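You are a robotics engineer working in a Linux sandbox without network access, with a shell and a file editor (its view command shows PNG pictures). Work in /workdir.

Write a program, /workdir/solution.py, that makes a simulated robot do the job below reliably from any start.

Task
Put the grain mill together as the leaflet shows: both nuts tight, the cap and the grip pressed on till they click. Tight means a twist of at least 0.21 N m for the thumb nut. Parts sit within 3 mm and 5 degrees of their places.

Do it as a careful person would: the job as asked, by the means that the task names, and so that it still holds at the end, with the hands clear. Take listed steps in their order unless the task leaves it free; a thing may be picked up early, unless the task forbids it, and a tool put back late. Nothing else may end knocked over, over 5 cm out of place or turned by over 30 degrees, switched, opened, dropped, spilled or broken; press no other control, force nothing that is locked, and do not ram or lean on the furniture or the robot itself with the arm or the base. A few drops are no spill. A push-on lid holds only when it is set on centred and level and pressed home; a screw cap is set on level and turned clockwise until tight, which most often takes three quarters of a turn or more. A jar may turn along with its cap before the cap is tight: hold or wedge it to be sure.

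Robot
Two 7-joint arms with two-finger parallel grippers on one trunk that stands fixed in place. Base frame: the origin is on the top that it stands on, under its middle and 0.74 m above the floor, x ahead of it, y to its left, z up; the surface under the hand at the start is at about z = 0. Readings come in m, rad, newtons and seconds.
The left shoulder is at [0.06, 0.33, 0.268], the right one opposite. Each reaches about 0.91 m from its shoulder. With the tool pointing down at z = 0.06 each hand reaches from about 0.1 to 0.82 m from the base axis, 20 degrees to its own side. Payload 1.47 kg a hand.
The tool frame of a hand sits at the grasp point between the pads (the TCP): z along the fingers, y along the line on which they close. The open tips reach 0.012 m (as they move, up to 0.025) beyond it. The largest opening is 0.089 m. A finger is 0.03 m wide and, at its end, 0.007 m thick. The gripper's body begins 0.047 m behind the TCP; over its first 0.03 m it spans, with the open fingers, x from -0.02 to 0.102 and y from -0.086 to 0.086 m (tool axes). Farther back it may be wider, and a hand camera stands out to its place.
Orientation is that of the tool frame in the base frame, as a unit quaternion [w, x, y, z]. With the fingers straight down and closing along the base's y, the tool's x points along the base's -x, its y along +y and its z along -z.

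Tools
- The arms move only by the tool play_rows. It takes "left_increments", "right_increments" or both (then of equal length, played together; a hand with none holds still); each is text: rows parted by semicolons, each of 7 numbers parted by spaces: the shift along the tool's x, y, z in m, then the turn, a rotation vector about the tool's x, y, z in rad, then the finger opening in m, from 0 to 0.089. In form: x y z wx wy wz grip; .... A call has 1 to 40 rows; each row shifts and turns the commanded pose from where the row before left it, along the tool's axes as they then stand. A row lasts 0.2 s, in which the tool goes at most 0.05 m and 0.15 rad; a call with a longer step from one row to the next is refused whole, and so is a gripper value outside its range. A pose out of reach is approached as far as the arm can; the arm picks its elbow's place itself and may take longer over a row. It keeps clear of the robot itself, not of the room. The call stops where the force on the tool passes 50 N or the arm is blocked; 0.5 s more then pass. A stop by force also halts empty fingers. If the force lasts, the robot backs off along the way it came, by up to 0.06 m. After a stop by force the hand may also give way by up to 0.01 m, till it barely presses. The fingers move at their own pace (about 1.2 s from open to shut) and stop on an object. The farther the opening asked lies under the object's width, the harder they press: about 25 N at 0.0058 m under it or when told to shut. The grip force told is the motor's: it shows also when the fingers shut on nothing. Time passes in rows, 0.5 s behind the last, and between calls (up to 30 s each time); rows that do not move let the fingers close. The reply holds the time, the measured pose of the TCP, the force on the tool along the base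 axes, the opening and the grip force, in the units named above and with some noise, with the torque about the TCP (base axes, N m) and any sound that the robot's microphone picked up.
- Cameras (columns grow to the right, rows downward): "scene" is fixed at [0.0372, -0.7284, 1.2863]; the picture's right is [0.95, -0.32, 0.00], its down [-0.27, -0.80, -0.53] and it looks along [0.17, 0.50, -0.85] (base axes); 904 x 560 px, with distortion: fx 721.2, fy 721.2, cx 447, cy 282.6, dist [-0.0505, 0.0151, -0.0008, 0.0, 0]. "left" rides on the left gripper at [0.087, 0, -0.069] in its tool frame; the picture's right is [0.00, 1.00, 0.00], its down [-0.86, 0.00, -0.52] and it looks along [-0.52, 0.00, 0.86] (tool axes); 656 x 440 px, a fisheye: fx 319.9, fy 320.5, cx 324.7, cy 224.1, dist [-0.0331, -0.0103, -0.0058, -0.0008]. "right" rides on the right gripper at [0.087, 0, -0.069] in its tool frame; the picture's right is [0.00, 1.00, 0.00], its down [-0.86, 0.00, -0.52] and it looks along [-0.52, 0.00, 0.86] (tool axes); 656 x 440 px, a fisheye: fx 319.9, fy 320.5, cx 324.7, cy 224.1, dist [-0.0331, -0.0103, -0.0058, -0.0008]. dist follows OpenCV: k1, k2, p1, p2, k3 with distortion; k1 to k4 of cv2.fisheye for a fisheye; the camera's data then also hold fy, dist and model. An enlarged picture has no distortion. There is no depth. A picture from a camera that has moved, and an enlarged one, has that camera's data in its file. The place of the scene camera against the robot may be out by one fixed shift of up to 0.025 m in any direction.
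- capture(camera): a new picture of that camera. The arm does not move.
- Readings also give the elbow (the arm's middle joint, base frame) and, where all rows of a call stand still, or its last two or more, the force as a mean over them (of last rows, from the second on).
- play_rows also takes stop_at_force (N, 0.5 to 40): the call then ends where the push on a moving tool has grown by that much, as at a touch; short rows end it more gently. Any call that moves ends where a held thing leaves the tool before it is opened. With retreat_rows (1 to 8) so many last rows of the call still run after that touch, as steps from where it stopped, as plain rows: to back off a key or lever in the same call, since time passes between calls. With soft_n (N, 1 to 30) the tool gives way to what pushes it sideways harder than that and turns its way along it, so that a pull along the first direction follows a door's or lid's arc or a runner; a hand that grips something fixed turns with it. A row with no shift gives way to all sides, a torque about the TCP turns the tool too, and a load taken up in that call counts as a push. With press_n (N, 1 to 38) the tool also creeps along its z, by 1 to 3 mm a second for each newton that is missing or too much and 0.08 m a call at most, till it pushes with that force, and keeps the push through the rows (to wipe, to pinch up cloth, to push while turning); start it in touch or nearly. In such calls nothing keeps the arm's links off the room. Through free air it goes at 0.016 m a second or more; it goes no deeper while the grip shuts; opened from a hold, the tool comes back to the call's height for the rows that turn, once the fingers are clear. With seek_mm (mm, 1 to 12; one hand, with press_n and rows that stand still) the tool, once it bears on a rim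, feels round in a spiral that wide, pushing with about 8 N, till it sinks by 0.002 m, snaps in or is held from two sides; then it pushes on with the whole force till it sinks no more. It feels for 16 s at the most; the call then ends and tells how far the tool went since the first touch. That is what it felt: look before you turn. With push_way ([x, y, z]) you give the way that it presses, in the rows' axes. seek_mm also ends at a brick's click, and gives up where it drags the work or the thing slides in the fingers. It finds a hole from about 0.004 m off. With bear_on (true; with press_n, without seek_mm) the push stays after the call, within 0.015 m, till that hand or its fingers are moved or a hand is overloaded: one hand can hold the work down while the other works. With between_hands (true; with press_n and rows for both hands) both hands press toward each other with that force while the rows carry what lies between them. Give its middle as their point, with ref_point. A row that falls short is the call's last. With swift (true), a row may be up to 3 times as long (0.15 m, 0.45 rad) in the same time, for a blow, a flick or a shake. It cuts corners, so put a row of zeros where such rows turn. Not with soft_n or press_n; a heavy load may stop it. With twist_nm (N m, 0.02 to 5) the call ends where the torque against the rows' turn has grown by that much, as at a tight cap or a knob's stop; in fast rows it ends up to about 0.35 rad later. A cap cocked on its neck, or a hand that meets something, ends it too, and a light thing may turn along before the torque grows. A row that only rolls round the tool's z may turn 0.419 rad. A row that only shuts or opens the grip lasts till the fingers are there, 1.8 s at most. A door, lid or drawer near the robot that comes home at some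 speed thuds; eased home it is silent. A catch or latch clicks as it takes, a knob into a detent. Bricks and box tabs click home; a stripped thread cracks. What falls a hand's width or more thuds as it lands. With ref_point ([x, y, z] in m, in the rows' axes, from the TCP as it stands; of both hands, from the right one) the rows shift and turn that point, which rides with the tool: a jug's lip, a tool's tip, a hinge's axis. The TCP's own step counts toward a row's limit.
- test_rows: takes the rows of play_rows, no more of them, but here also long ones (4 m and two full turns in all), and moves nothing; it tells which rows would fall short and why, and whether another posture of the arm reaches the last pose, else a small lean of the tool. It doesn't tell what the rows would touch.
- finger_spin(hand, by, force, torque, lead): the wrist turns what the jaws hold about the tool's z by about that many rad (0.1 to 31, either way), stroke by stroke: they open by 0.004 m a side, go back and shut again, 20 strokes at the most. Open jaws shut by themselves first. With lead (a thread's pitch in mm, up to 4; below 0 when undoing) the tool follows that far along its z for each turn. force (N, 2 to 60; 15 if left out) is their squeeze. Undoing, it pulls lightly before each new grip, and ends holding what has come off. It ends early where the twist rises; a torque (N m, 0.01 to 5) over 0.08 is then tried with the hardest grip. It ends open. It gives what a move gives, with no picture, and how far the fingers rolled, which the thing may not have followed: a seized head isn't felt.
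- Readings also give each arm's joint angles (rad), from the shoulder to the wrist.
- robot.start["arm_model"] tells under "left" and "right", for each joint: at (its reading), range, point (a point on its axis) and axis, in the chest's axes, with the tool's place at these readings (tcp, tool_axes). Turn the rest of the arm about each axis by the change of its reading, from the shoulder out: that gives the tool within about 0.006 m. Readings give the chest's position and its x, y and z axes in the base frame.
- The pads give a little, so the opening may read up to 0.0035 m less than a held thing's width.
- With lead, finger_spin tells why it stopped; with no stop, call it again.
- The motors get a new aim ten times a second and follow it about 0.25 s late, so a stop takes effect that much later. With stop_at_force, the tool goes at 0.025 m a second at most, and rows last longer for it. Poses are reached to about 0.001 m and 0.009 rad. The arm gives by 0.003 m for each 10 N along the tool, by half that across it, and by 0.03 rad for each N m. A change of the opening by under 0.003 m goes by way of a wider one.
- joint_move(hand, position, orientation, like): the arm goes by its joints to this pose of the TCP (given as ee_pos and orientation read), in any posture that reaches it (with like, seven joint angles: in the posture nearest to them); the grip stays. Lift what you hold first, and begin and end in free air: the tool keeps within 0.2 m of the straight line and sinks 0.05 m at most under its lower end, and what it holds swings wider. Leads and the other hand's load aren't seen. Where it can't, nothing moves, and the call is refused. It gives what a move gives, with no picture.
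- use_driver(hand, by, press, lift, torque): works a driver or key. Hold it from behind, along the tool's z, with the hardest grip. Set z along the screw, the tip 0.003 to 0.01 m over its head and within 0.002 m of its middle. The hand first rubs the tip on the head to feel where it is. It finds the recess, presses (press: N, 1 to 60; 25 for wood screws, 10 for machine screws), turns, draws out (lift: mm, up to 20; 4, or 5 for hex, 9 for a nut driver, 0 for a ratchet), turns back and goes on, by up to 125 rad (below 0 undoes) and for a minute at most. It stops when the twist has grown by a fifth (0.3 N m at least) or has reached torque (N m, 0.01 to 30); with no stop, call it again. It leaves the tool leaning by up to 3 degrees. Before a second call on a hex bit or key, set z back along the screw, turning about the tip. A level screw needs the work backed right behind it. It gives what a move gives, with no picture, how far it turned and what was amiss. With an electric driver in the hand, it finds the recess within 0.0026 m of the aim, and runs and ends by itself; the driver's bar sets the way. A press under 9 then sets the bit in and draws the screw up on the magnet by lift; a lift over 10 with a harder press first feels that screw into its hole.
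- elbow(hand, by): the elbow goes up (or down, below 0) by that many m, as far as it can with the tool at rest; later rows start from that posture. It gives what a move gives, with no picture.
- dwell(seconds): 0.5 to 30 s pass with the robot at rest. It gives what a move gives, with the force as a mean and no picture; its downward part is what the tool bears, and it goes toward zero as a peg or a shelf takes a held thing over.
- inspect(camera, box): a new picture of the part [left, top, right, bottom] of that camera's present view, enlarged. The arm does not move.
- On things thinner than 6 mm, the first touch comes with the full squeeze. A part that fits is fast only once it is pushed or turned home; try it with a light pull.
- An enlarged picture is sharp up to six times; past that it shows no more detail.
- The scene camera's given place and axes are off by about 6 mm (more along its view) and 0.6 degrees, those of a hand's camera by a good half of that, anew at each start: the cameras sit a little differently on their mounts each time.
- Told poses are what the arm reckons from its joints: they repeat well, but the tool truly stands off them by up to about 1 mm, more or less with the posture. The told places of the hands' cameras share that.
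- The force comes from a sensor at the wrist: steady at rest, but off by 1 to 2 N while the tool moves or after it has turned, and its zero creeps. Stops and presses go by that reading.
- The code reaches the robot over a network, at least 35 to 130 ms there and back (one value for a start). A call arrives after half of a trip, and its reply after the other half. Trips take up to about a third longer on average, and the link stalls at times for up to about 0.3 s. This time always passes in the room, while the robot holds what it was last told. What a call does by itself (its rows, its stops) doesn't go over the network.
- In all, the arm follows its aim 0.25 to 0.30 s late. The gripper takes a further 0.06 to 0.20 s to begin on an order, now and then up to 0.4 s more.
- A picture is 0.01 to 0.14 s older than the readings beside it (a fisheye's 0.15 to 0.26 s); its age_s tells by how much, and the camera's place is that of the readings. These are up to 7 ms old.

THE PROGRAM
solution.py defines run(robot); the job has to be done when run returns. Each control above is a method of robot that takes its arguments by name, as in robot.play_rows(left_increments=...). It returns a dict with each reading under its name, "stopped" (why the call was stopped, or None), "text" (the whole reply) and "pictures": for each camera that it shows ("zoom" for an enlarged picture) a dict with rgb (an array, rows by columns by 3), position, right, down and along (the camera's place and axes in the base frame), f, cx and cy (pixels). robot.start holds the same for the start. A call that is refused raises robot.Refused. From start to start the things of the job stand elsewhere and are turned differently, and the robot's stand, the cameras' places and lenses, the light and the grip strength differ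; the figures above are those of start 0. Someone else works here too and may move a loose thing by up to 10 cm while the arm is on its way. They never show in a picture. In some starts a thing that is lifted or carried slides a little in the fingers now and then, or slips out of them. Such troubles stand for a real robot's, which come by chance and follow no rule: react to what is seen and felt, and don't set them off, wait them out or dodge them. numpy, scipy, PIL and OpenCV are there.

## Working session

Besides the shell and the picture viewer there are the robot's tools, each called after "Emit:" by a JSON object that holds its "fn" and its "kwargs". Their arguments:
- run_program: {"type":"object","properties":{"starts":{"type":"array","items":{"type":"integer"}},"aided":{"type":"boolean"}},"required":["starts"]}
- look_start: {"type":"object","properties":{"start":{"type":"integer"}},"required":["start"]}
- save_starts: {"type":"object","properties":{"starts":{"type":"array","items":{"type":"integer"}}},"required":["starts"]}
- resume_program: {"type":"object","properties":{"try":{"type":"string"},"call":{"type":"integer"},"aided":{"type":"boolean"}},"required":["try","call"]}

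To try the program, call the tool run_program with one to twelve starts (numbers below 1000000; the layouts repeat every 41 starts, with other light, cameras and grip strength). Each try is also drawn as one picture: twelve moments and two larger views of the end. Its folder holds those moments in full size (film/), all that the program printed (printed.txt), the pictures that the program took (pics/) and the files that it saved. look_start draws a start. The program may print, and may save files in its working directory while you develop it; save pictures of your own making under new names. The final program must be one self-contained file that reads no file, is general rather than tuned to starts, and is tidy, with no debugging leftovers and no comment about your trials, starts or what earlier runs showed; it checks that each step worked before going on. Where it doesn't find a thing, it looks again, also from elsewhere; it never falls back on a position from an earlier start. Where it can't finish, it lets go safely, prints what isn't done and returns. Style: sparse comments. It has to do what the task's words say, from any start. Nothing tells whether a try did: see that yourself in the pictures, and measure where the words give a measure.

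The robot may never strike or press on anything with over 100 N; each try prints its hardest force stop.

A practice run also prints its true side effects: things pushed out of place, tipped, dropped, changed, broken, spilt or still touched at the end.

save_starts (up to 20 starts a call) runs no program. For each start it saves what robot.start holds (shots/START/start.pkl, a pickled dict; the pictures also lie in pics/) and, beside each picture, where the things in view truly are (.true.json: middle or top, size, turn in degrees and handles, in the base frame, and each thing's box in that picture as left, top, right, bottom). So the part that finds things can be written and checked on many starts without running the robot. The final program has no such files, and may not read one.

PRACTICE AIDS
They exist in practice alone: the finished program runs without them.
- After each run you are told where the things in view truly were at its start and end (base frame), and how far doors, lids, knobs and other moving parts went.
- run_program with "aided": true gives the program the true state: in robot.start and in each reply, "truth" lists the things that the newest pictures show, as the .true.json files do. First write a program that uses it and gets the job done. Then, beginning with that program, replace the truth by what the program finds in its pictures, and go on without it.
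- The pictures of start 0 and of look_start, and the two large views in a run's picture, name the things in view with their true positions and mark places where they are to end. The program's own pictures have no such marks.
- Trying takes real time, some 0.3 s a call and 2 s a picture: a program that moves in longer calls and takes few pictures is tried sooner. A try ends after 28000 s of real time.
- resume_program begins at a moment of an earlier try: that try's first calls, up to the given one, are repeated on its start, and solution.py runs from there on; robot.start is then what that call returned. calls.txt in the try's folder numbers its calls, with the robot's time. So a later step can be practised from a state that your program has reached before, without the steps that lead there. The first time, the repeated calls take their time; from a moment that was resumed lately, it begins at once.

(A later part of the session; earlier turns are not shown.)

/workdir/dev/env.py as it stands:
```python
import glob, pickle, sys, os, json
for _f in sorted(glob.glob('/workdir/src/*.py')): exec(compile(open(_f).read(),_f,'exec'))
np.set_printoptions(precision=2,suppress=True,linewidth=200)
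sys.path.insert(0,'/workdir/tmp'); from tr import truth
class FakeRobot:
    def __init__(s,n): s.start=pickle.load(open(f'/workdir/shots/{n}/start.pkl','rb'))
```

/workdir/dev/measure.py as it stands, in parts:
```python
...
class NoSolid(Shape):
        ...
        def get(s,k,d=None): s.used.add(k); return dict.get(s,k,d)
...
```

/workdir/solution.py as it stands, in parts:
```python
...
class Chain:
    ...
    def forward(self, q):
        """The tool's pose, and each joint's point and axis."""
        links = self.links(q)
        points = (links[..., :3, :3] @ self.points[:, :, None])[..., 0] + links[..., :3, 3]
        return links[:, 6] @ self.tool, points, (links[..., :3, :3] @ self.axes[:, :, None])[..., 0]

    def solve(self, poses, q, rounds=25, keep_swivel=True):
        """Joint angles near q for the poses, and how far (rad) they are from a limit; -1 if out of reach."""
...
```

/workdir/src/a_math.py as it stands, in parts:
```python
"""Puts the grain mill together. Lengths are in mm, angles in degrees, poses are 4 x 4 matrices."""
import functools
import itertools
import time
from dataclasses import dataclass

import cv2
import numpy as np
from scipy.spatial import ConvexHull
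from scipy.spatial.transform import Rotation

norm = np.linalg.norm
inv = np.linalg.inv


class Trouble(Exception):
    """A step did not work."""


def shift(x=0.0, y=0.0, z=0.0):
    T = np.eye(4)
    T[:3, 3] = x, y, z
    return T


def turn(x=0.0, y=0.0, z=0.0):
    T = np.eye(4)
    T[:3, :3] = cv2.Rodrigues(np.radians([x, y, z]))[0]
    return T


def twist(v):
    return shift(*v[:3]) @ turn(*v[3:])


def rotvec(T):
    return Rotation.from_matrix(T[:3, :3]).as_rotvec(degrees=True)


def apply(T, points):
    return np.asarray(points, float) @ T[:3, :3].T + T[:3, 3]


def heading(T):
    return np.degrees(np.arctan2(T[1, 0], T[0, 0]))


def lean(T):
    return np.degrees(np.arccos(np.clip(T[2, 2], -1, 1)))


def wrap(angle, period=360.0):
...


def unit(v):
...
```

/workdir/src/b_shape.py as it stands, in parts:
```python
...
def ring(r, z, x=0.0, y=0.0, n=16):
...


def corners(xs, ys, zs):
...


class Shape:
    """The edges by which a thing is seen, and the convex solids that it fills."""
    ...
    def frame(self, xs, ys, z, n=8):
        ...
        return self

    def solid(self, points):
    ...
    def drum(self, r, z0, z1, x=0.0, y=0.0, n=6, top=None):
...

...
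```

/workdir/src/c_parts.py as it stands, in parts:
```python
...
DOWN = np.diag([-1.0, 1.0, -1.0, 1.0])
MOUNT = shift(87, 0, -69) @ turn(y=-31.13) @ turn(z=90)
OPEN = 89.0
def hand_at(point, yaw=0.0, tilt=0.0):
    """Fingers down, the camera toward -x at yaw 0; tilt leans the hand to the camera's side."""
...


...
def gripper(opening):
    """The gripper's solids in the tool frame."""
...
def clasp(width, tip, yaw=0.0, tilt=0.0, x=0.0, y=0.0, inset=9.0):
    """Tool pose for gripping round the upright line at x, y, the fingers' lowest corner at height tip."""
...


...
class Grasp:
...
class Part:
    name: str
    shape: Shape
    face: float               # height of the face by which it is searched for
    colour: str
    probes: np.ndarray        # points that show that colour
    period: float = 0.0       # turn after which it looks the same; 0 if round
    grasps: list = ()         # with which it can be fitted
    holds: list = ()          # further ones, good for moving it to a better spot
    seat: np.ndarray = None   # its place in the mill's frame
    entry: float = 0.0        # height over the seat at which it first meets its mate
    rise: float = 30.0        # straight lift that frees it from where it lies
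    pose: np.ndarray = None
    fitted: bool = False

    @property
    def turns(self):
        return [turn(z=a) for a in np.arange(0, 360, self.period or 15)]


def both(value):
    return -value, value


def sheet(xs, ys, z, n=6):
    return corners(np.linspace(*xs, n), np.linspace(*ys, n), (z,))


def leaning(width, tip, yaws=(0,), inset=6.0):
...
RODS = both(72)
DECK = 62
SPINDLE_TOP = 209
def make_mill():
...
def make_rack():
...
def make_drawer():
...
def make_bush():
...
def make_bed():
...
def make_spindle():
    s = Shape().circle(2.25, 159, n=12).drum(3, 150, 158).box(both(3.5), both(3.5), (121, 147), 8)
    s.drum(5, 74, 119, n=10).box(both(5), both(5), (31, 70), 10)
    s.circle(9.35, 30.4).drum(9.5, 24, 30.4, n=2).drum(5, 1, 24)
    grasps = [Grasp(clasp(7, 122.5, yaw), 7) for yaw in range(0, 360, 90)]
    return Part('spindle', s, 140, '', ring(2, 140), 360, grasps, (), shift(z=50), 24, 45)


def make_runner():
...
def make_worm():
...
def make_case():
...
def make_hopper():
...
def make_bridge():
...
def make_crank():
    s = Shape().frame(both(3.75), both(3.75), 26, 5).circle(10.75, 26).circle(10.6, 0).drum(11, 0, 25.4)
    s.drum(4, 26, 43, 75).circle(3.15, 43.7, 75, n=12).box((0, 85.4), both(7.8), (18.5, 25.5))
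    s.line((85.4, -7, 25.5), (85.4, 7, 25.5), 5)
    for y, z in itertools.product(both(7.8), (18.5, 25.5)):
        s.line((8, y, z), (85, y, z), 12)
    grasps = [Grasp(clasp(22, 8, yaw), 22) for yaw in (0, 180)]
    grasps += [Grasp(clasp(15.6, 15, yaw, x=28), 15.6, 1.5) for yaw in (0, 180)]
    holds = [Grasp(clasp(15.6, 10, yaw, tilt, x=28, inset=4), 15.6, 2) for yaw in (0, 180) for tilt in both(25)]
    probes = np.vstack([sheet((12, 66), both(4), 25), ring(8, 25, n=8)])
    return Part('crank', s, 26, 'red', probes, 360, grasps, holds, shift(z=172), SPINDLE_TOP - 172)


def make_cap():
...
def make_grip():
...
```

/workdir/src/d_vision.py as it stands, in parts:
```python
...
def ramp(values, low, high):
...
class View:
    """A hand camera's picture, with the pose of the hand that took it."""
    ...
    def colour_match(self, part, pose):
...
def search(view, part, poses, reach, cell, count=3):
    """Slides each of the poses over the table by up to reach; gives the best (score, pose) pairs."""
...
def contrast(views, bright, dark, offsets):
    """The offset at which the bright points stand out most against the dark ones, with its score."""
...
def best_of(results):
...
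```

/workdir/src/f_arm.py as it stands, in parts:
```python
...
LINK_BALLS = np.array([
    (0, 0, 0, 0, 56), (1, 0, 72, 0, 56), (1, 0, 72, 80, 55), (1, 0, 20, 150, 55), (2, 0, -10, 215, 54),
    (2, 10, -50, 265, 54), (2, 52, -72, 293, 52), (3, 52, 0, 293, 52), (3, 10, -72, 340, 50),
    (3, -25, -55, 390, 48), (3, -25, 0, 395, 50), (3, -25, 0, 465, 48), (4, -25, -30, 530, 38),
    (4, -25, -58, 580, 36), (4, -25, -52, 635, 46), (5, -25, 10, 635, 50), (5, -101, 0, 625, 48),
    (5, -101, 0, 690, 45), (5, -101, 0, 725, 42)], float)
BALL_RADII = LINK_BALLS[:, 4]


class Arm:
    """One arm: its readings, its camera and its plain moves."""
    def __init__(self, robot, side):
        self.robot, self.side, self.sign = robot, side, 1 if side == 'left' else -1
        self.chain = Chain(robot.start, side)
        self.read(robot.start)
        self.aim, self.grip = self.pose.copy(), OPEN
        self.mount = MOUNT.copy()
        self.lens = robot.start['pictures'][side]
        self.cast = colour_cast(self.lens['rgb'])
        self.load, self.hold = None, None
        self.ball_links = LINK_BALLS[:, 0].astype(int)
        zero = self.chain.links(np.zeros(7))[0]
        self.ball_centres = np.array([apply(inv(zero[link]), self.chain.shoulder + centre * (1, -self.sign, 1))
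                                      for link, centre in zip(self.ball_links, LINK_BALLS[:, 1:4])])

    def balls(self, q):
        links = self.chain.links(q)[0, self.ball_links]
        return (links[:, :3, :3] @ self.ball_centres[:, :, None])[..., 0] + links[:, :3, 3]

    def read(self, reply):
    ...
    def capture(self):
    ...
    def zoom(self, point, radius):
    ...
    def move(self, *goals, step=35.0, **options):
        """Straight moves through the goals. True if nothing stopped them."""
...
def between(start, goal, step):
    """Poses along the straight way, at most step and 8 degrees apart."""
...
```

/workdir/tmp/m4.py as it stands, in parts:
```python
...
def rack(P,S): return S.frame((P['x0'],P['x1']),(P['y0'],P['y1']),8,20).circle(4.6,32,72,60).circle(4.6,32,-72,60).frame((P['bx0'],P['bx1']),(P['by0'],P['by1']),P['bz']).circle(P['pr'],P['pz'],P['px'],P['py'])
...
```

View /workdir/tmp/a.png

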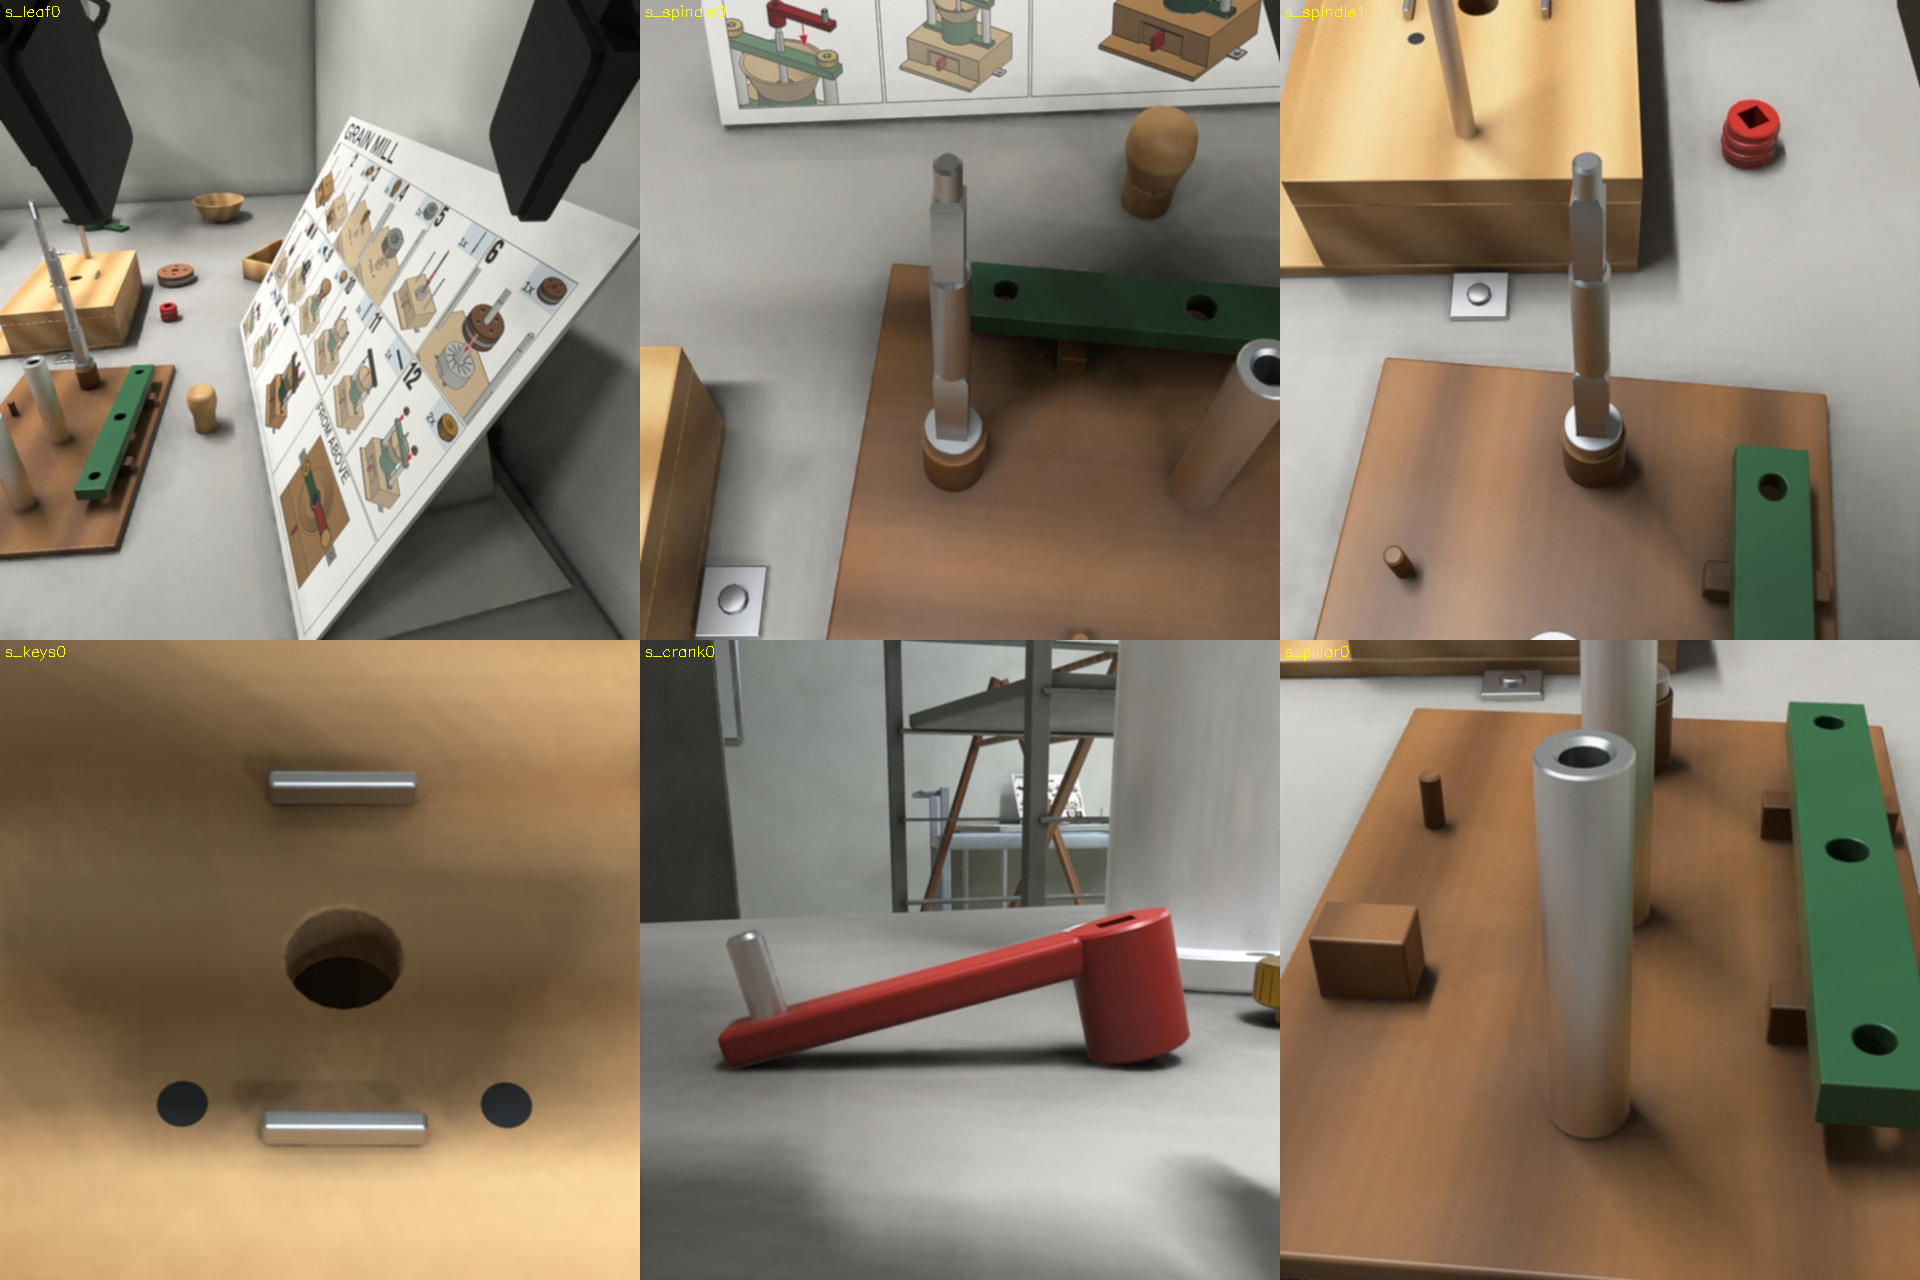

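```bash
cd /workdir && cat > src/g_room.py <<'E'
# ---------------------------------------------------------------- the room

SWIVELS = np.array([0, 0.3, -0.3, 0.6, -0.6, 1, -1])
CRUISE = 275  # height of the tool between two places


def distances(points, obstacles, limit):
    """How far each point is from the nearest obstacle, up to limit."""
    nearest = np.full(len(points), float(limit))
    low, high = points.min(0), points.max(0)
    for shape, pose in obstacles:
        middle = apply(pose, shape.middle)
        if norm(middle - middle.clip(low, high)) < shape.radius + limit:
            local = (points - pose[:3, 3]) @ pose[:3, :3]
            near = np.maximum(shape.low - local, local - shape.high).max(1) < nearest
            if near.any():
                nearest[near] = np.minimum(nearest[near], shape.distance(local[near]))
    return nearest


def robot_stand(arms):
    pole = Shape().drum(50, 0, 85).box((-135, 65), both(30), (80, 102))
    shapes = [pole.solid(np.vstack([ring(20, 100), ring(20, 900, -143)]))]
    for x, y, _ in (arm.chain.shoulder for arm in arms):
        shapes.append(Shape().drum(64, 0, 12, x, y).drum(48, 12, 215, x, y)
                      .box((x - 85, x), (y - 25, y + 25), (0, 70)))
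    return [(shape, np.eye(4)) for shape in shapes]


def raised(pose, height):
    return shift(z=max(0.0, height - pose[2, 3])) @ pose


@dataclass
class Stance:
    """A way down to a piece of work: tool poses from the highest on, and the joint angles at the highest."""
    cost: float
    arm: Arm
    leg: np.ndarray
    q: np.ndarray


def cheapest(stances):
    best = min(stances, key=lambda stance: stance.cost)
    if best.cost == np.inf:
        raise Trouble('no free way to it')
    return best


class Room:
    """What stands where, and the arms' ways among it."""

    def __init__(self, robot):
        self.arms = [Arm(robot, side) for side in ('left', 'right')]
        self.mill, self.rack = make_mill(), make_rack()
        self.parts = [make_drawer(), make_bush(), make_bed(), make_spindle(), make_runner(), make_worm(),
                      make_case(), make_hopper(), *map(make_pillar, RODS), make_bridge(), *map(make_nut, RODS),
                      make_crank(), make_cap(), make_grip()]
        self.fixtures = robot_stand(self.arms)
        self.corner = np.array([2000.0, 2000.0])

    def part(self, name):
        return next(part for part in self.parts if part.name == name)

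    def obstacles(self, *ignored):
        ignored += tuple(arm.load for arm in self.arms)
        return self.fixtures + [(thing.shape, thing.pose) for thing in (self.mill, self.rack, *self.parts)
                                if thing.pose is not None and thing not in ignored]

    def other(self, arm):
        return self.arms[arm is self.arms[0]]

    def rest(self, arm):
        """Where the arm waits while the other one works."""
        y = min(470, self.corner[1] - 160) if arm.sign > 0 else -470
        pose = hand_at((350, y, 390), 180)
        return Stance(0, arm, pose[None], arm.chain.postures(pose[None], 0)[0][0])

    def hand_gap(self, tools, cloud, obstacles, limit=15):
        return distances(np.vstack([apply(tool, cloud) for tool in tools]), obstacles, limit).min()

    def arm_gaps(self, arm, q, other_q):
        """For each posture, the gap between the arm's links and all else."""
        balls, others = arm.balls(q), self.other(arm).balls(other_q)[0]
        gaps = distances(balls[:, 2:-3].reshape(-1, 3), self.obstacles(), 130).reshape(len(balls), -1)
        mutual = norm(balls[:, :, None] - others, axis=3) - BALL_RADII - BALL_RADII[:, None]
        own = norm(balls[:, 14:, None] - balls[:, None, :4], axis=3) - BALL_RADII[:4] - BALL_RADII[14:, None]
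        return np.min([(gaps - BALL_RADII[2:-3]).min(1), mutual.min((1, 2)) - 10, own.min((1, 2))], axis=0)

    def stances(self, arm, legs, costs=0.0):
        """For each leg, the best posture in which the arm can follow it."""
        legs, costs = np.array(legs), np.zeros(len(legs)) + costs
        stances = [Stance(np.inf, arm, leg, None) for leg in legs]
        open_legs = np.flatnonzero(costs < np.inf)
        if not len(open_legs):
            return stances
        poses, swivel = np.repeat(legs[open_legs], len(SWIVELS), 0), np.tile(SWIVELS, len(open_legs))
        waiting = self.rest(self.other(arm)).q
        q, slack = arm.chain.postures(poses[:, -1], swivel)
        gap = self.arm_gaps(arm, q, waiting)
        for k in reversed(range(poses.shape[1] - 1)):
            lower, (q, more) = q, arm.chain.solve(poses[:, k], q, 12)
            slack = np.minimum(slack, np.where(abs(q - lower).max(1) < 2, more, -1))
            gap = np.minimum(gap, self.arm_gaps(arm, q, waiting))
        wrist = poses[:, -1, :2, 3] - 247 * poses[:, -1, :2, 2] - arm.chain.shoulder[:2]
        cost = (1.5 * abs(swivel) + 4 * ramp(slack, 0.6, 0.1) + 4 * ramp(gap, 60, 10)
                + 3 * ramp(abs(norm(wrist, axis=1) - 390), 80, 350))
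        cost = np.where((slack > 0.1) & (gap > 10), cost, np.inf).reshape(len(open_legs), -1)
        for i, row, postures in zip(open_legs, cost, q.reshape(len(open_legs), -1, 7)):
            stances[i] = Stance(costs[i] + row.min(), arm, legs[i], postures[row.argmin()])
        return stances

    def crowding(self, leg, opening, obstacles):
        """The cost of the hand's nearness to the obstacles along a leg."""
        cloud = gripper(opening).cloud
        gap = self.hand_gap(leg[-1:], cloud, obstacles)
        for upper, lower in zip(leg, leg[1:]):
            if gap > 0.3:
                gap = min(gap, self.hand_gap(between(lower, upper, 45), cloud[::2], obstacles))
        return 8 * ramp(gap, 12, 0) ** 2 if gap > 0.3 else np.inf

    def sweep(self, arm, start, goal):
        """Tool poses and joint angles of an even move of the joints."""
        count = int((abs(goal - start) * (1, 1, 1, 1, 0.6, 0.6, 0.25)).max() / 0.06) + 3
        q = np.linspace(start, goal, count)
        return arm.chain.forward(q)[0], q

    def passable(self, arm, start, goal):
        tools, q = self.sweep(arm, start, goal)
        cloud = gripper(round(arm.width)).cloud[::4]
        if arm.load:
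            cloud = np.vstack([cloud, apply(arm.hold, arm.load.shape.cloud[::3])])
        points = np.vstack([apply(tool, cloud) for tool in tools])
        hand = np.minimum(distances(points, self.obstacles(), 30), points[:, 2] - 70).reshape(len(q), -1).min(1)
        links = self.arm_gaps(arm, q, self.other(arm).q)
        return all(gaps.min() > min(25, gaps[0] - 3, gaps[-1] - 3) for gaps in (hand, links))

    def routes(self, arm, goal):
        yield [goal]
        spots = corners((260, 380, 480), arm.sign * np.array([0, 160, 300, 440]), (330, 430))
        vias = self.stances(arm, [[hand_at(spot, yaw)] for spot in spots for yaw in range(0, 360, 60)])
        vias = [(via.cost + norm(via.q - arm.q) + norm(via.q - goal), via.q) for via in vias if via.cost < np.inf]
        for _, q in sorted(vias, key=lambda via: via[0]):
            yield [q, goal]

    def swing(self, arm, goal, pose=None):
        """Moves by the joints, in pieces short enough for the tool to keep near a straight line."""
        tools, q = self.sweep(arm, arm.q, goal)
        way = tools[:, :3, 3]
        bulge = norm(way - np.linspace(way[0], way[-1], len(way)), axis=1).max()
        if bulge > 130 or way[:, 2].min() < way[[0, -1], 2].min() - 30:
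            return self.swing(arm, q[len(q) // 2]) and self.swing(arm, goal, pose)
        return arm.swing(tools[-1] if pose is None else pose, goal)

    def travel(self, stance):
        arm = stance.arm
        if abs(arm.q - stance.q).max() < 0.1 and norm(arm.pose[:3, 3] - stance.leg[0][:3, 3]) < 3:
            return
        clear = (route for route in self.routes(arm, stance.q)
                 if all(self.passable(arm, a, b) for a, b in zip([arm.q, *route], route)))
        for route in itertools.islice(clear, 4):
            if all(self.swing(arm, q) for q in route[:-1]) and self.swing(arm, stance.q, stance.leg[0]):
                return
        raise Trouble(f'the {arm.side} arm finds no way')

    def go(self, stance):
        """Brings the stance's arm to the top of its leg, with the other one out of the way."""
        self.travel(self.rest(self.other(stance.arm)))
        self.travel(stance)
        return stance.arm


E
python - <<'E'
p='/workdir/src/f_arm.py'; s=open(p).read()
s=s.replace("""(5, -101, 0, 725, 42)], float)
BALL_RADII = LINK_BALLS[:, 4]
""","""(5, -101, 0, 725, 42)], float)
HAND_BALLS = np.array([(0, -45, -50, 45), (0, 45, -50, 45), (88, 0, -84, 24)], float)
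BALL_RADII = np.r_[LINK_BALLS[:, 4], HAND_BALLS[:, 3]]
""")
s=s.replace("""        self.ball_links = LINK_BALLS[:, 0].astype(int)
        zero = self.chain.links(np.zeros(7))[0]
        self.ball_centres = np.array([apply(inv(zero[link]), self.chain.shoulder + centre * (1, -self.sign, 1))
                                      for link, centre in zip(self.ball_links, LINK_BALLS[:, 1:4])])

    def balls(self, q):
        links = self.chain.links(q)[0, self.ball_links]
        return (links[:, :3, :3] @ self.ball_centres[:, :, None])[..., 0] + links[:, :3, 3]
""","""        self.ball_links = np.r_[LINK_BALLS[:, 0].astype(int), 6, 6, 6]
        zero = self.chain.links(np.zeros(7))[0]
        centres = [apply(inv(zero[link]), self.chain.shoulder + centre * (1, -self.sign, 1))
                   for link, centre in zip(self.ball_links, LINK_BALLS[:, 1:4])]
        self.ball_centres = np.vstack([centres, apply(self.chain.tool, HAND_BALLS[:, :3])])

    def balls(self, q):
        links = self.chain.links(q)[:, self.ball_links]
        return (links[..., :3, :3] @ self.ball_centres[:, :, None])[..., 0] + links[..., :3, 3]
""")
open(p,'w').write(s)
p='/workdir/src/c_parts.py'; s=open(p).read()
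s=s.replace("""    grasps = [Grasp(clasp(7, 122.5, yaw), 7) for yaw in range(0, 360, 90)]
    return Part('spindle', s, 140, '', ring(2, 140), 360, grasps, (), shift(z=50), 24, 45)""",
"""    return Part('spindle', s, 140, '', ring(2, 140), 90, [Grasp(clasp(7, 122.5), 7)], (), shift(z=50), 24, 45)""")
s=s.replace("""    pose: np.ndarray = None
    fitted""","""    slant: float = 0.0        # by which it tips over its y axis where it lies
    pose: np.ndarray = None
    fitted""")
s=s.replace("""        return [turn(z=a) for a in np.arange(0, 360, self.period or 15)]
""","""        return [turn(z=a) for a in np.arange(0, 360, self.period or 15)]

    def lying(self, x, y, yaw=0.0):
        tipped = turn(y=self.slant)
        return shift(x, y, -apply(tipped, self.shape.hull)[:, 2].min()) @ turn(z=yaw) @ tipped

    def yaws(self, arc):
        \"\"\"Headings so close together that the part's rim moves by arc from one to the next.\"\"\"
        reach = norm(self.shape.hull[:, :2], axis=1).max()
        return np.linspace(0, self.period, int(np.radians(self.period) * reach / arc) + 1, endpoint=False)
""")
s=s.replace("shift(z=172), SPINDLE_TOP - 172)","shift(z=172), SPINDLE_TOP - 172,\n                slant=14)")
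open(p,'w').write(s)
E
cat > src/h_eyes.py <<'E'
# ---------------------------------------------------------------- finding things

RACK_PLACES = {'spindle': [shift(-85, 0, 10)], 'pillar': [shift(0, 0, 8), shift(75, 0, 8)],
               'bridge bar': [shift(0, 60, 20)]}
SURE = 0.4  # least score of a part that counts as found


class Eyes:
    """Finds and measures things with the hand cameras."""

    def __init__(self, room):
        self.room = room

    def find_mill(self):
        room, mill = self.room, self.room.mill
        views = [View(arm.lens, arm) for arm in room.arms]
        for x, arm in itertools.product((330, 230, 430, None), room.arms):
            guesses = [search(view, mill, [mill.lying(300, 0, yaw) for yaw in range(-98, -81, 4)], 250, 2.5, 1)[0]
                       for view in views]
            score, guess = best_of(guesses)
            if score > 0.5:
                mill.pose = best_of([fit([view], mill.shape, guess, (9, 9, 0, 0, 0, 2), 3) for view in views])[1]
                return self.find_surroundings(views)
            if x:
                room.travel(cheapest(room.stances(arm, [[hand_at((x, 130 * arm.sign, 400))]])))
                views.append(arm.capture())
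        raise Trouble('the base of the mill was not found')

    def find_surroundings(self, views):
        """The two walls show as dark lines at the table's edge, the leaflet by its white margin."""
        room, origin = self.room, self.room.mill.pose[:3, 3]
        for axis, (out, along) in enumerate(itertools.permutations(np.eye(3)[:2])):
            line = np.arange(50, 400, 15)[:, None] * along
            offsets = origin + np.arange(330, 750, 4)[:, None] * out
            foot = contrast(views, np.vstack([line + 25 * out, line - 25 * out]), np.vstack([line, line]), offsets)[1]
            room.corner[axis] = foot[axis] - 15
            room.fixtures.append((Shape().box((0, 500), both(1500), (0, 1500)),
                                  shift(*room.corner[axis] * out) @ turn(z=90 * axis)))
        margins = [Shape().frame((-grow, 305 + grow), both(214 + grow), 0, 12).points for grow in (-4, 7)]
        offsets = origin + corners(np.arange(120, 290, 5), np.arange(-420, -40, 5), (0,))
        stands = [turn(z=yaw) @ turn(y=-59) for yaw in range(-12, 13, 3)]
        _, foot, stand = best_of([(*contrast(views, *(apply(stand, m) for m in margins), offsets), stand)
                                  for stand in stands])
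        room.fixtures.append((Shape().box((0, 315), both(224), (-150, 5)), shift(*foot) @ stand))

    def calibrate(self, arm):
        """Finds how the camera sits on the hand, from views of the mill's base from four sides."""
        room, mill = self.room, self.room.mill
        deck, views = apply(mill.pose, (0, 0, DECK)), []
        for yaw, tilt in ((45, 0), (135, 0), (225, 0), (315, 0), (0, 32)):
            hands = [(hand_at(deck, yaw + more, tilt), abs(more) / 15) for more in range(-45, 46, 15)]
            legs = [[hand @ shift(z=-back) for back in (230, 170)] for hand, _ in hands]
            costs = [cost + room.crowding(leg, OPEN, room.obstacles()) for leg, (_, cost) in zip(legs, hands)]
            with contextlib.suppress(Trouble):
                stance = cheapest(room.stances(arm, legs, costs))
                views.append(room.go(stance).zoom(deck + (0, 0, 30), 130))
                if yaw in (135, 315):
                    arm.move(stance.leg[1])
                    views.append(arm.zoom(deck + (0, 0, 30), 130))
        if len(views) < 4:
            raise Trouble(f'the {arm.side} camera could not be calibrated')
        self.align(arm, views)

    def align(self, arm, views):
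        mill = self.room.mill
        loose = (9, 9, 4, 1, 1, 2)
        seen = [fit([view], mill.shape, mill.pose, loose, 4) for view in views]
        seen = [(view, inv(view.camera) @ pose) for view, (score, pose) in zip(views, seen) if score > SURE]
        marks = corners(both(60), both(40), (DECK, 150))

        def residuals(v):
            misses = [apply(view.tool @ MOUNT @ twist(v[:6]) @ local, marks) - apply(mill.pose @ twist(v[6:]), marks)
                      for view, local in seen]
            return np.r_[np.ravel(misses) / 0.4, v / (4, 4, 4, 0.6, 0.6, 0.6, 9, 9, 0.5, 0.05, 0.05, 2)]

        values = least_squares(residuals, np.zeros(12), loss='soft_l1').x
        arm.mount, mill.pose = MOUNT @ twist(values[:6]), mill.pose @ twist(values[6:])

    def look_at(self, point, distance=300.0, side=None):
        """Brings a hand over the point, the camera toward side if one is asked for."""
        room, obstacles, stances = self.room, self.room.obstacles(), []
        legs, costs = [], []
        for yaw, tilt in itertools.product(range(0, 360, 30), (0, -15, -35, 15)):
            hand = hand_at(point, yaw, tilt) @ shift(z=-distance)
            ray = np.linspace(apply(hand, MOUNT[:3, 3]), point, 20)[:-4]
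            cost = room.crowding([hand], OPEN, obstacles) + abs(tilt + 5) / 15
            cost += 5 * (distances(ray, obstacles, 9).min() < 8) + (abs(wrap(yaw - side)) / 30 if side else 0)
            legs.append([hand])
            costs.append(cost)
        for arm in room.arms:
            stances += [s for s in room.stances(arm, legs, costs) if s.cost < np.inf]
        for stance in sorted(stances, key=lambda s: s.cost + 0.4 * norm(s.q - s.arm.q))[:3]:
            with contextlib.suppress(Trouble):
                return room.go(stance)
        raise Trouble('no hand can look there')

    def judge(self, view, part, guess, width=1.0):
        """Fits a part that lies loose. Gives a score and its pose."""
        spread = (5, 5, 3, 3, 5, 9) if part.slant else (5, 5, 0.5, 0.1, 0.1, 9 * bool(part.period))
        score, pose = fit([view], part.shape, guess, spread, width, guess, self.room.obstacles(part))
        return score * (0.4 + 0.6 * view.colour_match(part, pose)), pose

    def examine(self, view, part, spot, reach=10.0):
        """The best pose of the part near the spot, turned in any way."""
        cell = float(np.clip(part.shape.radius / 45, 0.4, 1.2))
        guesses = search(view, part, [part.lying(*spot[:2], yaw) for yaw in part.yaws(4 * cell)], reach, cell)
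        return best_of([self.judge(view, part, guess, 2.5 * cell) for _, guess in guesses])

    def free(self, part, pose):
        """False where the part would stand inside something else."""
        others = self.room.obstacles(part, self.room.rack)
        core = part.shape.middle + 0.8 * (part.shape.cloud[::3] - part.shape.middle)
        return np.mean(distances(apply(pose, core), others, 1) < 0) < 0.25

    def scan(self, arm, centre, reach, wanted):
        """Searches the table round centre for those of the wanted things that have no pose."""
        view, hints = arm.capture(), []
        for part in wanted:
            if part.pose is None:
                cell = float(np.clip(part.shape.radius / 25, 1.4, 2.5))
                poses = [part.lying(*centre[:2], yaw) for yaw in part.yaws(3.5 * cell)]
                hints += [(score, part, pose) for score, pose in search(view, part, poses, reach, cell)]
        for hint, part, guess in sorted(hints, key=lambda hint: -hint[0]):
            if hint > 0.45 and part.pose is None and self.free(part, guess):
                close = arm.zoom(apply(guess, part.shape.middle), part.shape.radius + 20)
                score, pose = self.examine(close, part, guess[:3, 3])
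                if score > SURE and self.free(part, pose):
                    self.settle(part, pose)

    def settle(self, thing, pose):
        thing.pose = pose
        if thing is self.room.rack:
            for name, places in RACK_PLACES.items():
                for part, place in zip((p for p in self.room.parts if p.name == name), places):
                    part.pose = part.pose if part.fitted else pose @ place

    def survey(self, wanted, first=()):
        """Looks over the table, spot by spot and then again from other sides, till all wanted things are found."""
        x, y = self.room.mill.pose[:2, 3]
        spots = [(x + dx, y + dy) for dx, dy in ((20, -280), (-170, -160), (170, -40), (-170, 130), (10, 330),
                                                 (210, 250), (-180, 430), (-150, -450), (140, -450), (240, 450))]
        for side, distance in ((None, 340), (180, 280), (90, 280), (360, 280)):
            for spot in (*first, *spots):
                if all(part.pose is not None for part in wanted):
                    return
                with contextlib.suppress(Trouble):
                    self.scan(self.look_at((*spot[:2], 0), distance, side), spot, 190, wanted)

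    def explore(self):
        room = self.room
        self.find_mill()
        for arm in room.arms:
            self.calibrate(arm)
        self.survey([room.rack, *(part for part in room.parts if part.name not in RACK_PLACES)])


E
sed -i 's/^import functools/import contextlib\nimport functools/; s/^from scipy.spatial import ConvexHull/from scipy.optimize import least_squares\nfrom scipy.spatial import ConvexHull/' src/a_math.py
cat > dev/hooks.py <<'E'

# ================================================================ DEV HOOKS
import pickle as _pk, traceback as _tb, zlib as _zl, base64 as _b64
np.set_printoptions(precision=2, suppress=True, linewidth=220)
_D = dict(n=0, clock=0, views=[], truth={}, room=None)


def _log(*a):
    print(f"[{_D['n']} {_D['clock']:.0f}s]", *a, flush=True)


def _p(T):
    return f"({T[0,3]:.2f} {T[1,3]:.2f} {T[2,3]:.2f} h{heading(T):.1f} l{lean(T):.1f})"


def _d(T):
    return f"{T[:3,3]} {rotvec(T)}"


class _Spy:
    def __init__(s, robot):
        s._r, s.start, s.Refused = robot, robot.start, robot.Refused

    def __getattr__(s, name):
        f = getattr(s._r, name)

        def call(**k):
            try:
                r = f(**k)
            except s.Refused as e:
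                _log('REFUSED', name, str(e)[:300])
                raise
            _D['n'] += 1
            _D['clock'] = r.get('clock', _D['clock'])
            if r.get('truth'):
                _D['truth'] = r['truth']
            known = ('clock', 'left_', 'right_', 'chest')
            extra = [l for l in r['text'].split('\n') if not l.startswith(known)]
            if name not in ('inspect', 'capture') and (extra or r['stopped']):
                _log('  .', name, {a: b for a, b in k.items() if 'incr' not in a and a not in ('position', 'orientation', 'like', 'push_way')}, ' | '.join(extra)[:400])
            return r
        return call


def _after(owner, name, fn):
    old = getattr(owner, name) if not isinstance(owner, dict) else owner[name]

    def new(*a, **k):
        r = old(*a, **k)
        fn(r, *a, **k)
        return r
    if isinstance(owner, dict):
        owner[name] = new
    else:
        setattr(owner, name, new)


def _state(room):
    return dict(things=[(t.pose, t.fitted) for t in (room.mill, room.rack, *room.parts)], corner=room.corner,
                fixtures=[(s.low, s.high, p) for s, p in room.fixtures[3:]],
                arms=[dict(mount=a.mount, cast=a.cast, aim=a.aim, grip=a.grip, hold=a.hold, q=a.q, pose=a.pose, width=a.width,
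                           load=room.parts.index(a.load) if a.load else None) for a in room.arms])


def _restore(room, st):
    for t, (p, f) in zip((room.mill, room.rack, *room.parts), st['things']):
        t.pose, t.fitted = p, f
    room.corner = st['corner']
    room.fixtures = room.fixtures[:3] + [(Shape().box(*zip(lo, hi)), p) for lo, hi, p in st['fixtures']]
    for a, d in zip(room.arms, st['arms']):
        a.__dict__.update(d)
        a.load = None if d['load'] is None else room.parts[d['load']]


def _on_view(r, v, picture, arm):
    v.n = _D['n']
    with open('views.pkl', 'ab') as f:
        _pk.dump(dict(n=v.n, side=arm.side, lens={k: x for k, x in picture.items() if k != 'rgb'}, truth=_D['truth'],
                      png=cv2.imencode('.png', picture['rgb'][:, :, ::-1])[1].tobytes(), state=_state(_D['room'])), f)


def _install():
    _after(Room, '__init__', lambda r, room, robot: _D.update(room=room))
    _after(View, '__init__', _on_view)
    _after(Arm, 'swing', lambda r, a, pose, q: _log('  swing', a.side, r, pose[:3, 3].round(), 'q', a.q, 'dq', abs(a.q - q).max().round(2)))
    _after(Eyes, 'align', lambda r, e, a, views: _log('align', a.side, len(views), _d(inv(MOUNT) @ a.mount), _p(e.room.mill.pose)))
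    _after(Eyes, 'examine', lambda r, e, v, part, spot, *a: _log('examine', part.name, np.round(spot[:2]), f'{r[0]:.2f}', _p(r[1])))
    _after(Eyes, 'find_surroundings', lambda r, e, v: _log('room', _p(e.room.mill.pose), e.room.corner, _p(e.room.fixtures[-1][1])))
E
cat > dev/main_survey.py <<'E'


def run(robot):
    _install()
    _pk.dump({k: v for k, v in robot.start.items()}, open('start.pkl', 'wb'))
    room = Room(_Spy(robot))
    t = time.time()
    eyes = Eyes(room)
    count = [0]
    def stop(r, *a):
        count[0] += 1
        _log('scanned', a[2], 'missing', [p.name for p in a[4] if p.pose is None])
        if count[0] >= 10: raise StopIteration
    _after(Eyes, 'scan', stop)
    try:
        eyes.explore()
    except StopIteration:
        pass
    except Exception:
        print(_tb.format_exc())
    _pk.dump(_state(room), open('state.pkl', 'wb'))
    print('END', time.time() - t, [p.name for p in room.parts if p.pose is None])
E
cat > build.sh <<'E'
#!/bin/bash
# build.sh [dev files...]
cd /workdir; cat src/*.py "$@" > solution.py; python -m py_compile solution.py && wc -l solution.py
E
chmod +x build.sh; ./build.sh dev/hooks.py dev/main_survey.py
cat > tmp/t5.py <<'E'
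exec(open('/workdir/dev/env.py').read())
for s in (0,3,11):
    rb=FakeRobot(s); room=Room(rb); e=Eyes(room); t=time.time(); e.find_mill(); print(s,room.mill.pose[:3,3],room.corner,time.time()-t)
    def sw(self,pose,q):
        print('   swing',self.side,pose[:3,3],heading(pose@DOWN).round(),q,round(time.time()-t,1)); self.pose=self.aim=pose; self.q=q; return True
    Arm.swing=sw; Arm.zoom=lambda *a:None; Arm.move=lambda *a:True; Eyes.align=lambda *a:None
    for a in room.arms: e.calibrate(a)
    n=[0]
    def sc(self,arm,spot,*a):
        print('scan',np.round(spot)); n[0]+=1
        if n[0]==10: room.rack.pose=np.eye(4)
    Eyes.scan=sc
    e.survey([room.rack])
E
python tmp/t5.py
```

```text
1214 solution.py
0 [356.11  34.05   0.  ] [779.11 629.05] 1.5173580646514893
   swing right [ 350. -470.  390.] 180.0 [-0.45 -0.5   0.    2.04  0.    1.6  -0.45] 1.7
   swing left [356.11  34.05 292.  ] 45.0 [ 0.79 -0.2   0.    2.07  0.    1.27 -1.57] 1.7
   swing left [356.11  34.05 292.  ] 135.0 [ 0.79 -0.2   0.    2.07  0.    1.27 -0.  ] 1.7
   swing left [356.11  34.05 292.  ] -135.0 [ 0.79 -0.2   0.    2.07  0.    1.27  1.57] 1.8
   swing left [356.11  34.05 292.  ] -90.0 [ 0.79 -0.2   0.    2.07  0.    1.27  2.36] 1.9
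   swing left [234.23  34.05 257.05] 0.0 [ 1.36 -0.59  0.    2.59 -0.62  1.1  -1.51] 2.0
   swing left [350.   469.05 390.  ] 180.0 [-0.45 -0.5   0.    2.05  0.    1.6  -0.45] 2.0
   swing right [356.11  34.05 292.  ] 15.0 [ 0.89 -0.03  0.    1.89  0.    1.28 -2.52] 2.0
   swing right [356.11  34.05 292.  ] 135.0 [ 0.89 -0.03  0.    1.89  0.    1.28  1.67] 2.1
   swing right [356.11  34.05 292.  ] -135.0 [ 0.89 -0.03  0.    1.89  0.    1.28  0.1 ] 2.2
   swing right [356.11  34.05 292.  ] -45.0 [ 0.89 -0.03  0.    1.89  0.    1.28 -1.47] 2.3
   swing right [234.23  34.05 257.05] 0.0 [ 1.39 -0.33  0.    2.39 -0.64  1.07 -1.44] 2.3
   swing right [ 376.11 -245.95  340.  ] -90.0 [ 0.26 -0.51  0.    2.2   0.    1.46 -1.31] 2.6
scan [ 376. -246.]
   swing right [ 262.32 -169.95  328.41] -30.0 [ 0.46 -0.65  0.    2.32  0.22  1.62 -2.16] 2.9
scan [ 186. -126.]
   swing right [ 350. -470.  390.] 180.0 [-0.45 -0.5   0.    2.04  0.    1.6  -0.45] 3.2
   swing left [482.12  70.26 328.41] 120.0 [ 0.5  -0.12  0.    1.96  0.15  1.09 -0.61] 3.2
scan [526.  -6.]
   swing left [350.   469.05 390.  ] 180.0 [-0.45 -0.5   0.    2.05  0.    1.6  -0.45] 3.5
   swing right [ 417.85 -172.37  359.72] -117.0 [ 0.34 -0.35  0.    2.04  0.12  1.39 -0.78] 3.5
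   swing right [230.11  87.84 328.41] -60.0 [ 1.08 -0.22  0.    2.03  0.24  1.2  -1.09] 3.5
scan [186. 164.]
   swing right [ 422.21 -195.92  361.98] -121.0 [ 0.29 -0.36  0.    2.04  0.12  1.4  -0.76] 3.8
   swing right [ 350. -470.  390.] 180.0 [-0.45 -0.5   0.    2.04  0.    1.6  -0.45] 3.8
   swing left [366.11 364.05 340.  ] 150.0 [-0.11 -0.58  0.    2.24  0.    1.48 -0.63] 3.8
scan [366. 364.]
   swing left [489.91 328.05 328.41] 150.0 [-0.06 -0.34  0.    2.17  0.16  1.1  -0.65] 4.1
scan [566. 284.]
   swing left [264.11 464.05 328.41] 180.0 [-0.46 -0.6   0.    2.27 -0.12  1.71 -0.46] 4.3
scan [176. 464.]
   swing left [350.   469.05 390.  ] 180.0 [-0.45 -0.5   0.    2.05  0.    1.6  -0.45] 4.6
   swing right [ 294.11 -415.95  328.41] 180.0 [-0.28 -0.56  0.    2.24 -0.07  1.72 -0.28] 4.6
scan [ 206. -416.]
   swing right [ 496.11 -415.95  340.  ] 180.0 [-0.19 -0.12  0.    1.85  0.    1.41 -0.19] 4.8
scan [ 496. -416.]
   swing right [ 350. -470.  390.] 180.0 [-0.45 -0.5   0.    2.04  0.    1.6  -0.45] 5.0
   swing left [508.12 484.05 328.41] 180.0 [-0.37 -0.21  0.    2.05  0.11  1.06 -0.41] 5.0
scan [596. 484.]
3 [204.4  87.4   0. ] [623.4 674.4] 1.6624631881713867
   swing right [ 350. -470.  390.] 180.0 [-0.45 -0.5   0.    2.05 -0.    1.6  -0.45] 1.7
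   swing left [204.4  87.4 292. ] 45.0 [ 1.03 -0.69  0.    2.45  0.    1.38 -1.32] 1.7
   swing left [204.4  87.4 292. ] 135.0 [ 1.03 -0.69  0.    2.45  0.    1.38  0.25] 1.8
   swing left [204.4  87.4 292. ] -135.0 [ 1.03 -0.69  0.    2.45  0.    1.38  1.82] 1.9
   swing left [204.4  87.4 292. ] -30.0 [ 1.45 -0.73 -0.3   2.44 -0.2   1.4  -2.41] 1.9
   swing left [ 82.52  87.4  257.05] 0.0 [ 1.98 -0.73  0.    2.63 -0.51  1.5  -1.06] 2.0
   swing left [260. 160. 330.] 60.0 [ 0.7  -0.75  0.    2.37  0.    1.51 -1.39] 2.8
   swing left [350. 470. 390.] 180.0 [-0.45 -0.5   0.    2.04  0.    1.6  -0.45] 2.8
   swing right [ 416.24 -181.95  346.59] -75.0 [ 0.39 -0.31  0.    2.02 -0.    1.43 -1.44] 2.8
   swing right [204.4  87.4 292. ] 30.0 [ 1.24 -0.12  0.    1.99 -0.    1.27 -2.43] 2.8
   swing right [204.4  87.4 292. ] 135.0 [ 1.24 -0.12  0.    1.99 -0.    1.27  2.02] 2.9
   swing right [204.4  87.4 292. ] -135.0 [ 1.24 -0.13  0.    1.99 -0.    1.27  0.45] 2.9
   swing right [204.4  87.4 292. ] -45.0 [ 1.24 -0.13  0.    1.99 -0.    1.27 -1.12] 3.0
   swing right [118.22   1.22 257.05] 45.0 [ 1.61 -0.81  0.    2.77 -0.54  0.85 -2.02] 3.1
   swing right [ 367.27 -195.48  322.3 ] -73.0 [ 0.58 -0.65  0.    2.41 -0.27  1.22 -1.24] 3.3
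   swing right [ 350. -470.  390.] 180.0 [-0.45 -0.5   0.    2.05 -0.    1.6  -0.45] 3.3
   swing left [427.51 179.02 360.14] 134.0 [ 0.36 -0.37  0.    2.06  0.06  1.33 -0.45] 3.3
   swing left [ 224.4  -104.6   328.41] 90.0 [ 1.16 -0.24  0.    2.08  0.12  1.06 -0.45] 3.3
scan [ 224. -193.]
   swing left [110.61 -28.6  328.41] 30.0 [ 1.27 -0.46  0.    2.23  0.26  1.32 -1.4 ] 3.6
scan [ 34. -73.]
   swing left [374.4  47.4 340. ] 60.0 [ 0.73 -0.19  0.    1.92  0.    1.41 -1.36] 3.8
scan [374.  47.]
   swing left [ 34.4  129.41 328.41] 90.0 [ 1.67 -0.72  0.    2.33  0.03  1.79  0.1 ] 4.1
scan [ 34. 217.]
   swing left [302.4  417.4  328.41] 180.0 [-0.28 -0.54  0.    2.22 -0.07  1.71 -0.28] 4.3
scan [214. 417.]
   swing left [414.4 337.4 340. ] 180.0 [-0.02 -0.42  0.    2.13  0.    1.43 -0.02] 4.5
scan [414. 337.]
   swing left [260. 440. 430.] 120.0 [-0.5  -0.75  0.    2.07  0.    1.82 -1.55] 5.2
   swing left [-63.6  517.4  328.41] 180.0 [-2.36 -0.73  0.    2.35  0.18  1.7  -2.36] 5.2
scan [ 24. 517.]
   swing left [260. 440. 430.] 120.0 [-0.5  -0.75  0.    2.07  0.    1.82 -1.55] 6.0
   swing left [350. 470. 390.] 180.0 [-0.45 -0.5   0.    2.04  0.    1.6  -0.45] 6.0
   swing right [  54.4  -450.59  328.41] 90.0 [-1.6  -1.01  0.    2.46 -0.01  1.95 -0.03] 6.0
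scan [  54. -363.]
   swing right [ 344.4 -362.6  340. ] 180.0 [-0.11 -0.66  0.    2.29 -0.    1.5  -0.11] 6.3
scan [ 344. -363.]
   swing right [ 350. -470.  390.] 180.0 [-0.45 -0.5   0.    2.05 -0.    1.6  -0.45] 6.5
   swing left [444.4 537.4 340. ] 180.0 [-0.5  -0.14  0.    1.88  0.    1.41 -0.5 ] 6.5
scan [444. 537.]
11 [ 307.8 -112.2    0. ] [734.8 482.8] 0.9316127300262451
   swing right [ 350. -470.  390.] 180.0 [-0.45 -0.5   0.    2.04  0.    1.6  -0.45] 1.0
   swing left [ 307.8 -112.2  292. ] 45.0 [ 1.06  0.1   0.    1.74  0.    1.3  -1.3 ] 1.0
   swing left [ 307.8 -112.2  292. ] 135.0 [1.06 0.09 0.   1.74 0.   1.3  0.27] 1.1
   swing left [ 307.8 -112.2  292. ] -135.0 [1.06 0.09 0.   1.74 0.   1.3  1.85] 1.1
   swing left [ 307.8 -112.2  292. ] -15.0 [ 1.06  0.1   0.    1.74  0.    1.3  -2.34] 1.2
   swing left [ 185.92 -112.2   257.05] 0.0 [ 1.54 -0.08  0.    2.13 -0.62  1.16 -1.33] 1.2
   swing left [380. 300. 330.] -180.0 [-0.31 -0.57  0.3   2.24  0.16  1.45 -0.08] 1.6
   swing left [350.  322.8 390. ] 180.0 [ 0.02 -0.6   0.    2.12  0.    1.63  0.02] 1.6
   swing right [ 307.8 -112.2  292. ] 60.0 [-0.06 -0.65  0.6   2.32  0.35  1.39  2.46] 1.6
   swing right [ 307.8 -112.2  292. ] 135.0 [ 0.72 -0.51  0.    2.33  0.    1.32  1.51] 1.6
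   swing right [ 307.8 -112.2  292. ] -135.0 [ 0.72 -0.51  0.    2.33  0.    1.32 -0.06] 1.7
   swing right [ 307.8 -112.2  292. ] -45.0 [ 0.72 -0.51  0.    2.33  0.    1.32 -1.64] 1.8
   swing right [202.25 -51.26 257.05] -30.0 [ 1.47 -0.42  0.    2.41 -0.51  1.42 -1.  ] 1.8
   swing right [ 327.8 -392.2  340. ] -150.0 [-0.23 -0.69  0.    2.32  0.    1.52 -0.75] 2.1
scan [ 328. -392.]
   swing right [ 214.01 -228.2   328.41] -150.0 [ 0.57 -0.78  0.    2.36  0.01  1.82  0.05] 2.3
scan [ 138. -272.]
   swing right [ 477.8 -152.2  340. ] -150.0 [ 0.4  -0.08  0.    1.81  0.    1.41 -0.12] 2.5
scan [ 478. -152.]
   swing right [137.8  17.8 340. ] -90.0 [ 1.35 -0.41  0.    2.12  0.    1.43 -0.22] 2.7
scan [138.  18.]
   swing right [ 366.36 -181.83  365.47] -135.0 [ 0.45 -0.46  0.    2.08  0.    1.51 -0.33] 2.8
   swing right [ 350. -470.  390.] 180.0 [-0.45 -0.5   0.    2.04  0.    1.6  -0.45] 2.8
   swing left [317.8 217.8 340. ] 180.0 [-0.04 -0.72  0.3   2.3   0.2   1.54  0.18] 2.8
scan [318. 218.]
   swing left [517.8 137.8 340. ] 180.0 [0.4  0.06 0.   1.65 0.   1.43 0.4 ] 3.0
scan [518. 138.]
   swing left [380. 300. 430.] -180.0 [-0.36 -0.49  0.3   1.89  0.14  1.72 -0.07] 3.6
   swing left [350.  322.8 390. ] 180.0 [ 0.02 -0.6   0.    2.12  0.    1.63  0.02] 3.6
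   swing right [ 433.12 -124.07  333.98] -113.0 [ 0.33 -0.3   0.    2.11  0.36  1.22 -0.96] 3.6
   swing right [225.31 148.91 278.51] -60.0 [ 1.06 -0.12  0.    2.17  0.7   0.88 -1.44] 3.6
scan [128. 318.]
   swing right [ 455.21 -373.44  309.81] -101.0 [-0.34 -0.35  0.    2.22  0.45  1.25 -1.83] 3.9
   swing right [  81.59 -606.2   328.41] -150.0 [-1.68 -0.57  0.    2.26  0.21  1.61 -2.21] 3.9
scan [ 158. -562.]
   swing right [ 447.8 -562.2  340. ] -90.0 [-0.54 -0.09  0.    1.82  0.    1.41 -2.11] 4.1
scan [ 448. -562.]
   swing right [ 350. -470.  390.] 180.0 [-0.45 -0.5   0.    2.04  0.    1.6  -0.45] 4.4
   swing left [459.8  337.8  328.41] 180.0 [-0.4  -0.51  0.3   2.28  0.2   1.09 -0.18] 4.4
scan [548. 338.]
```

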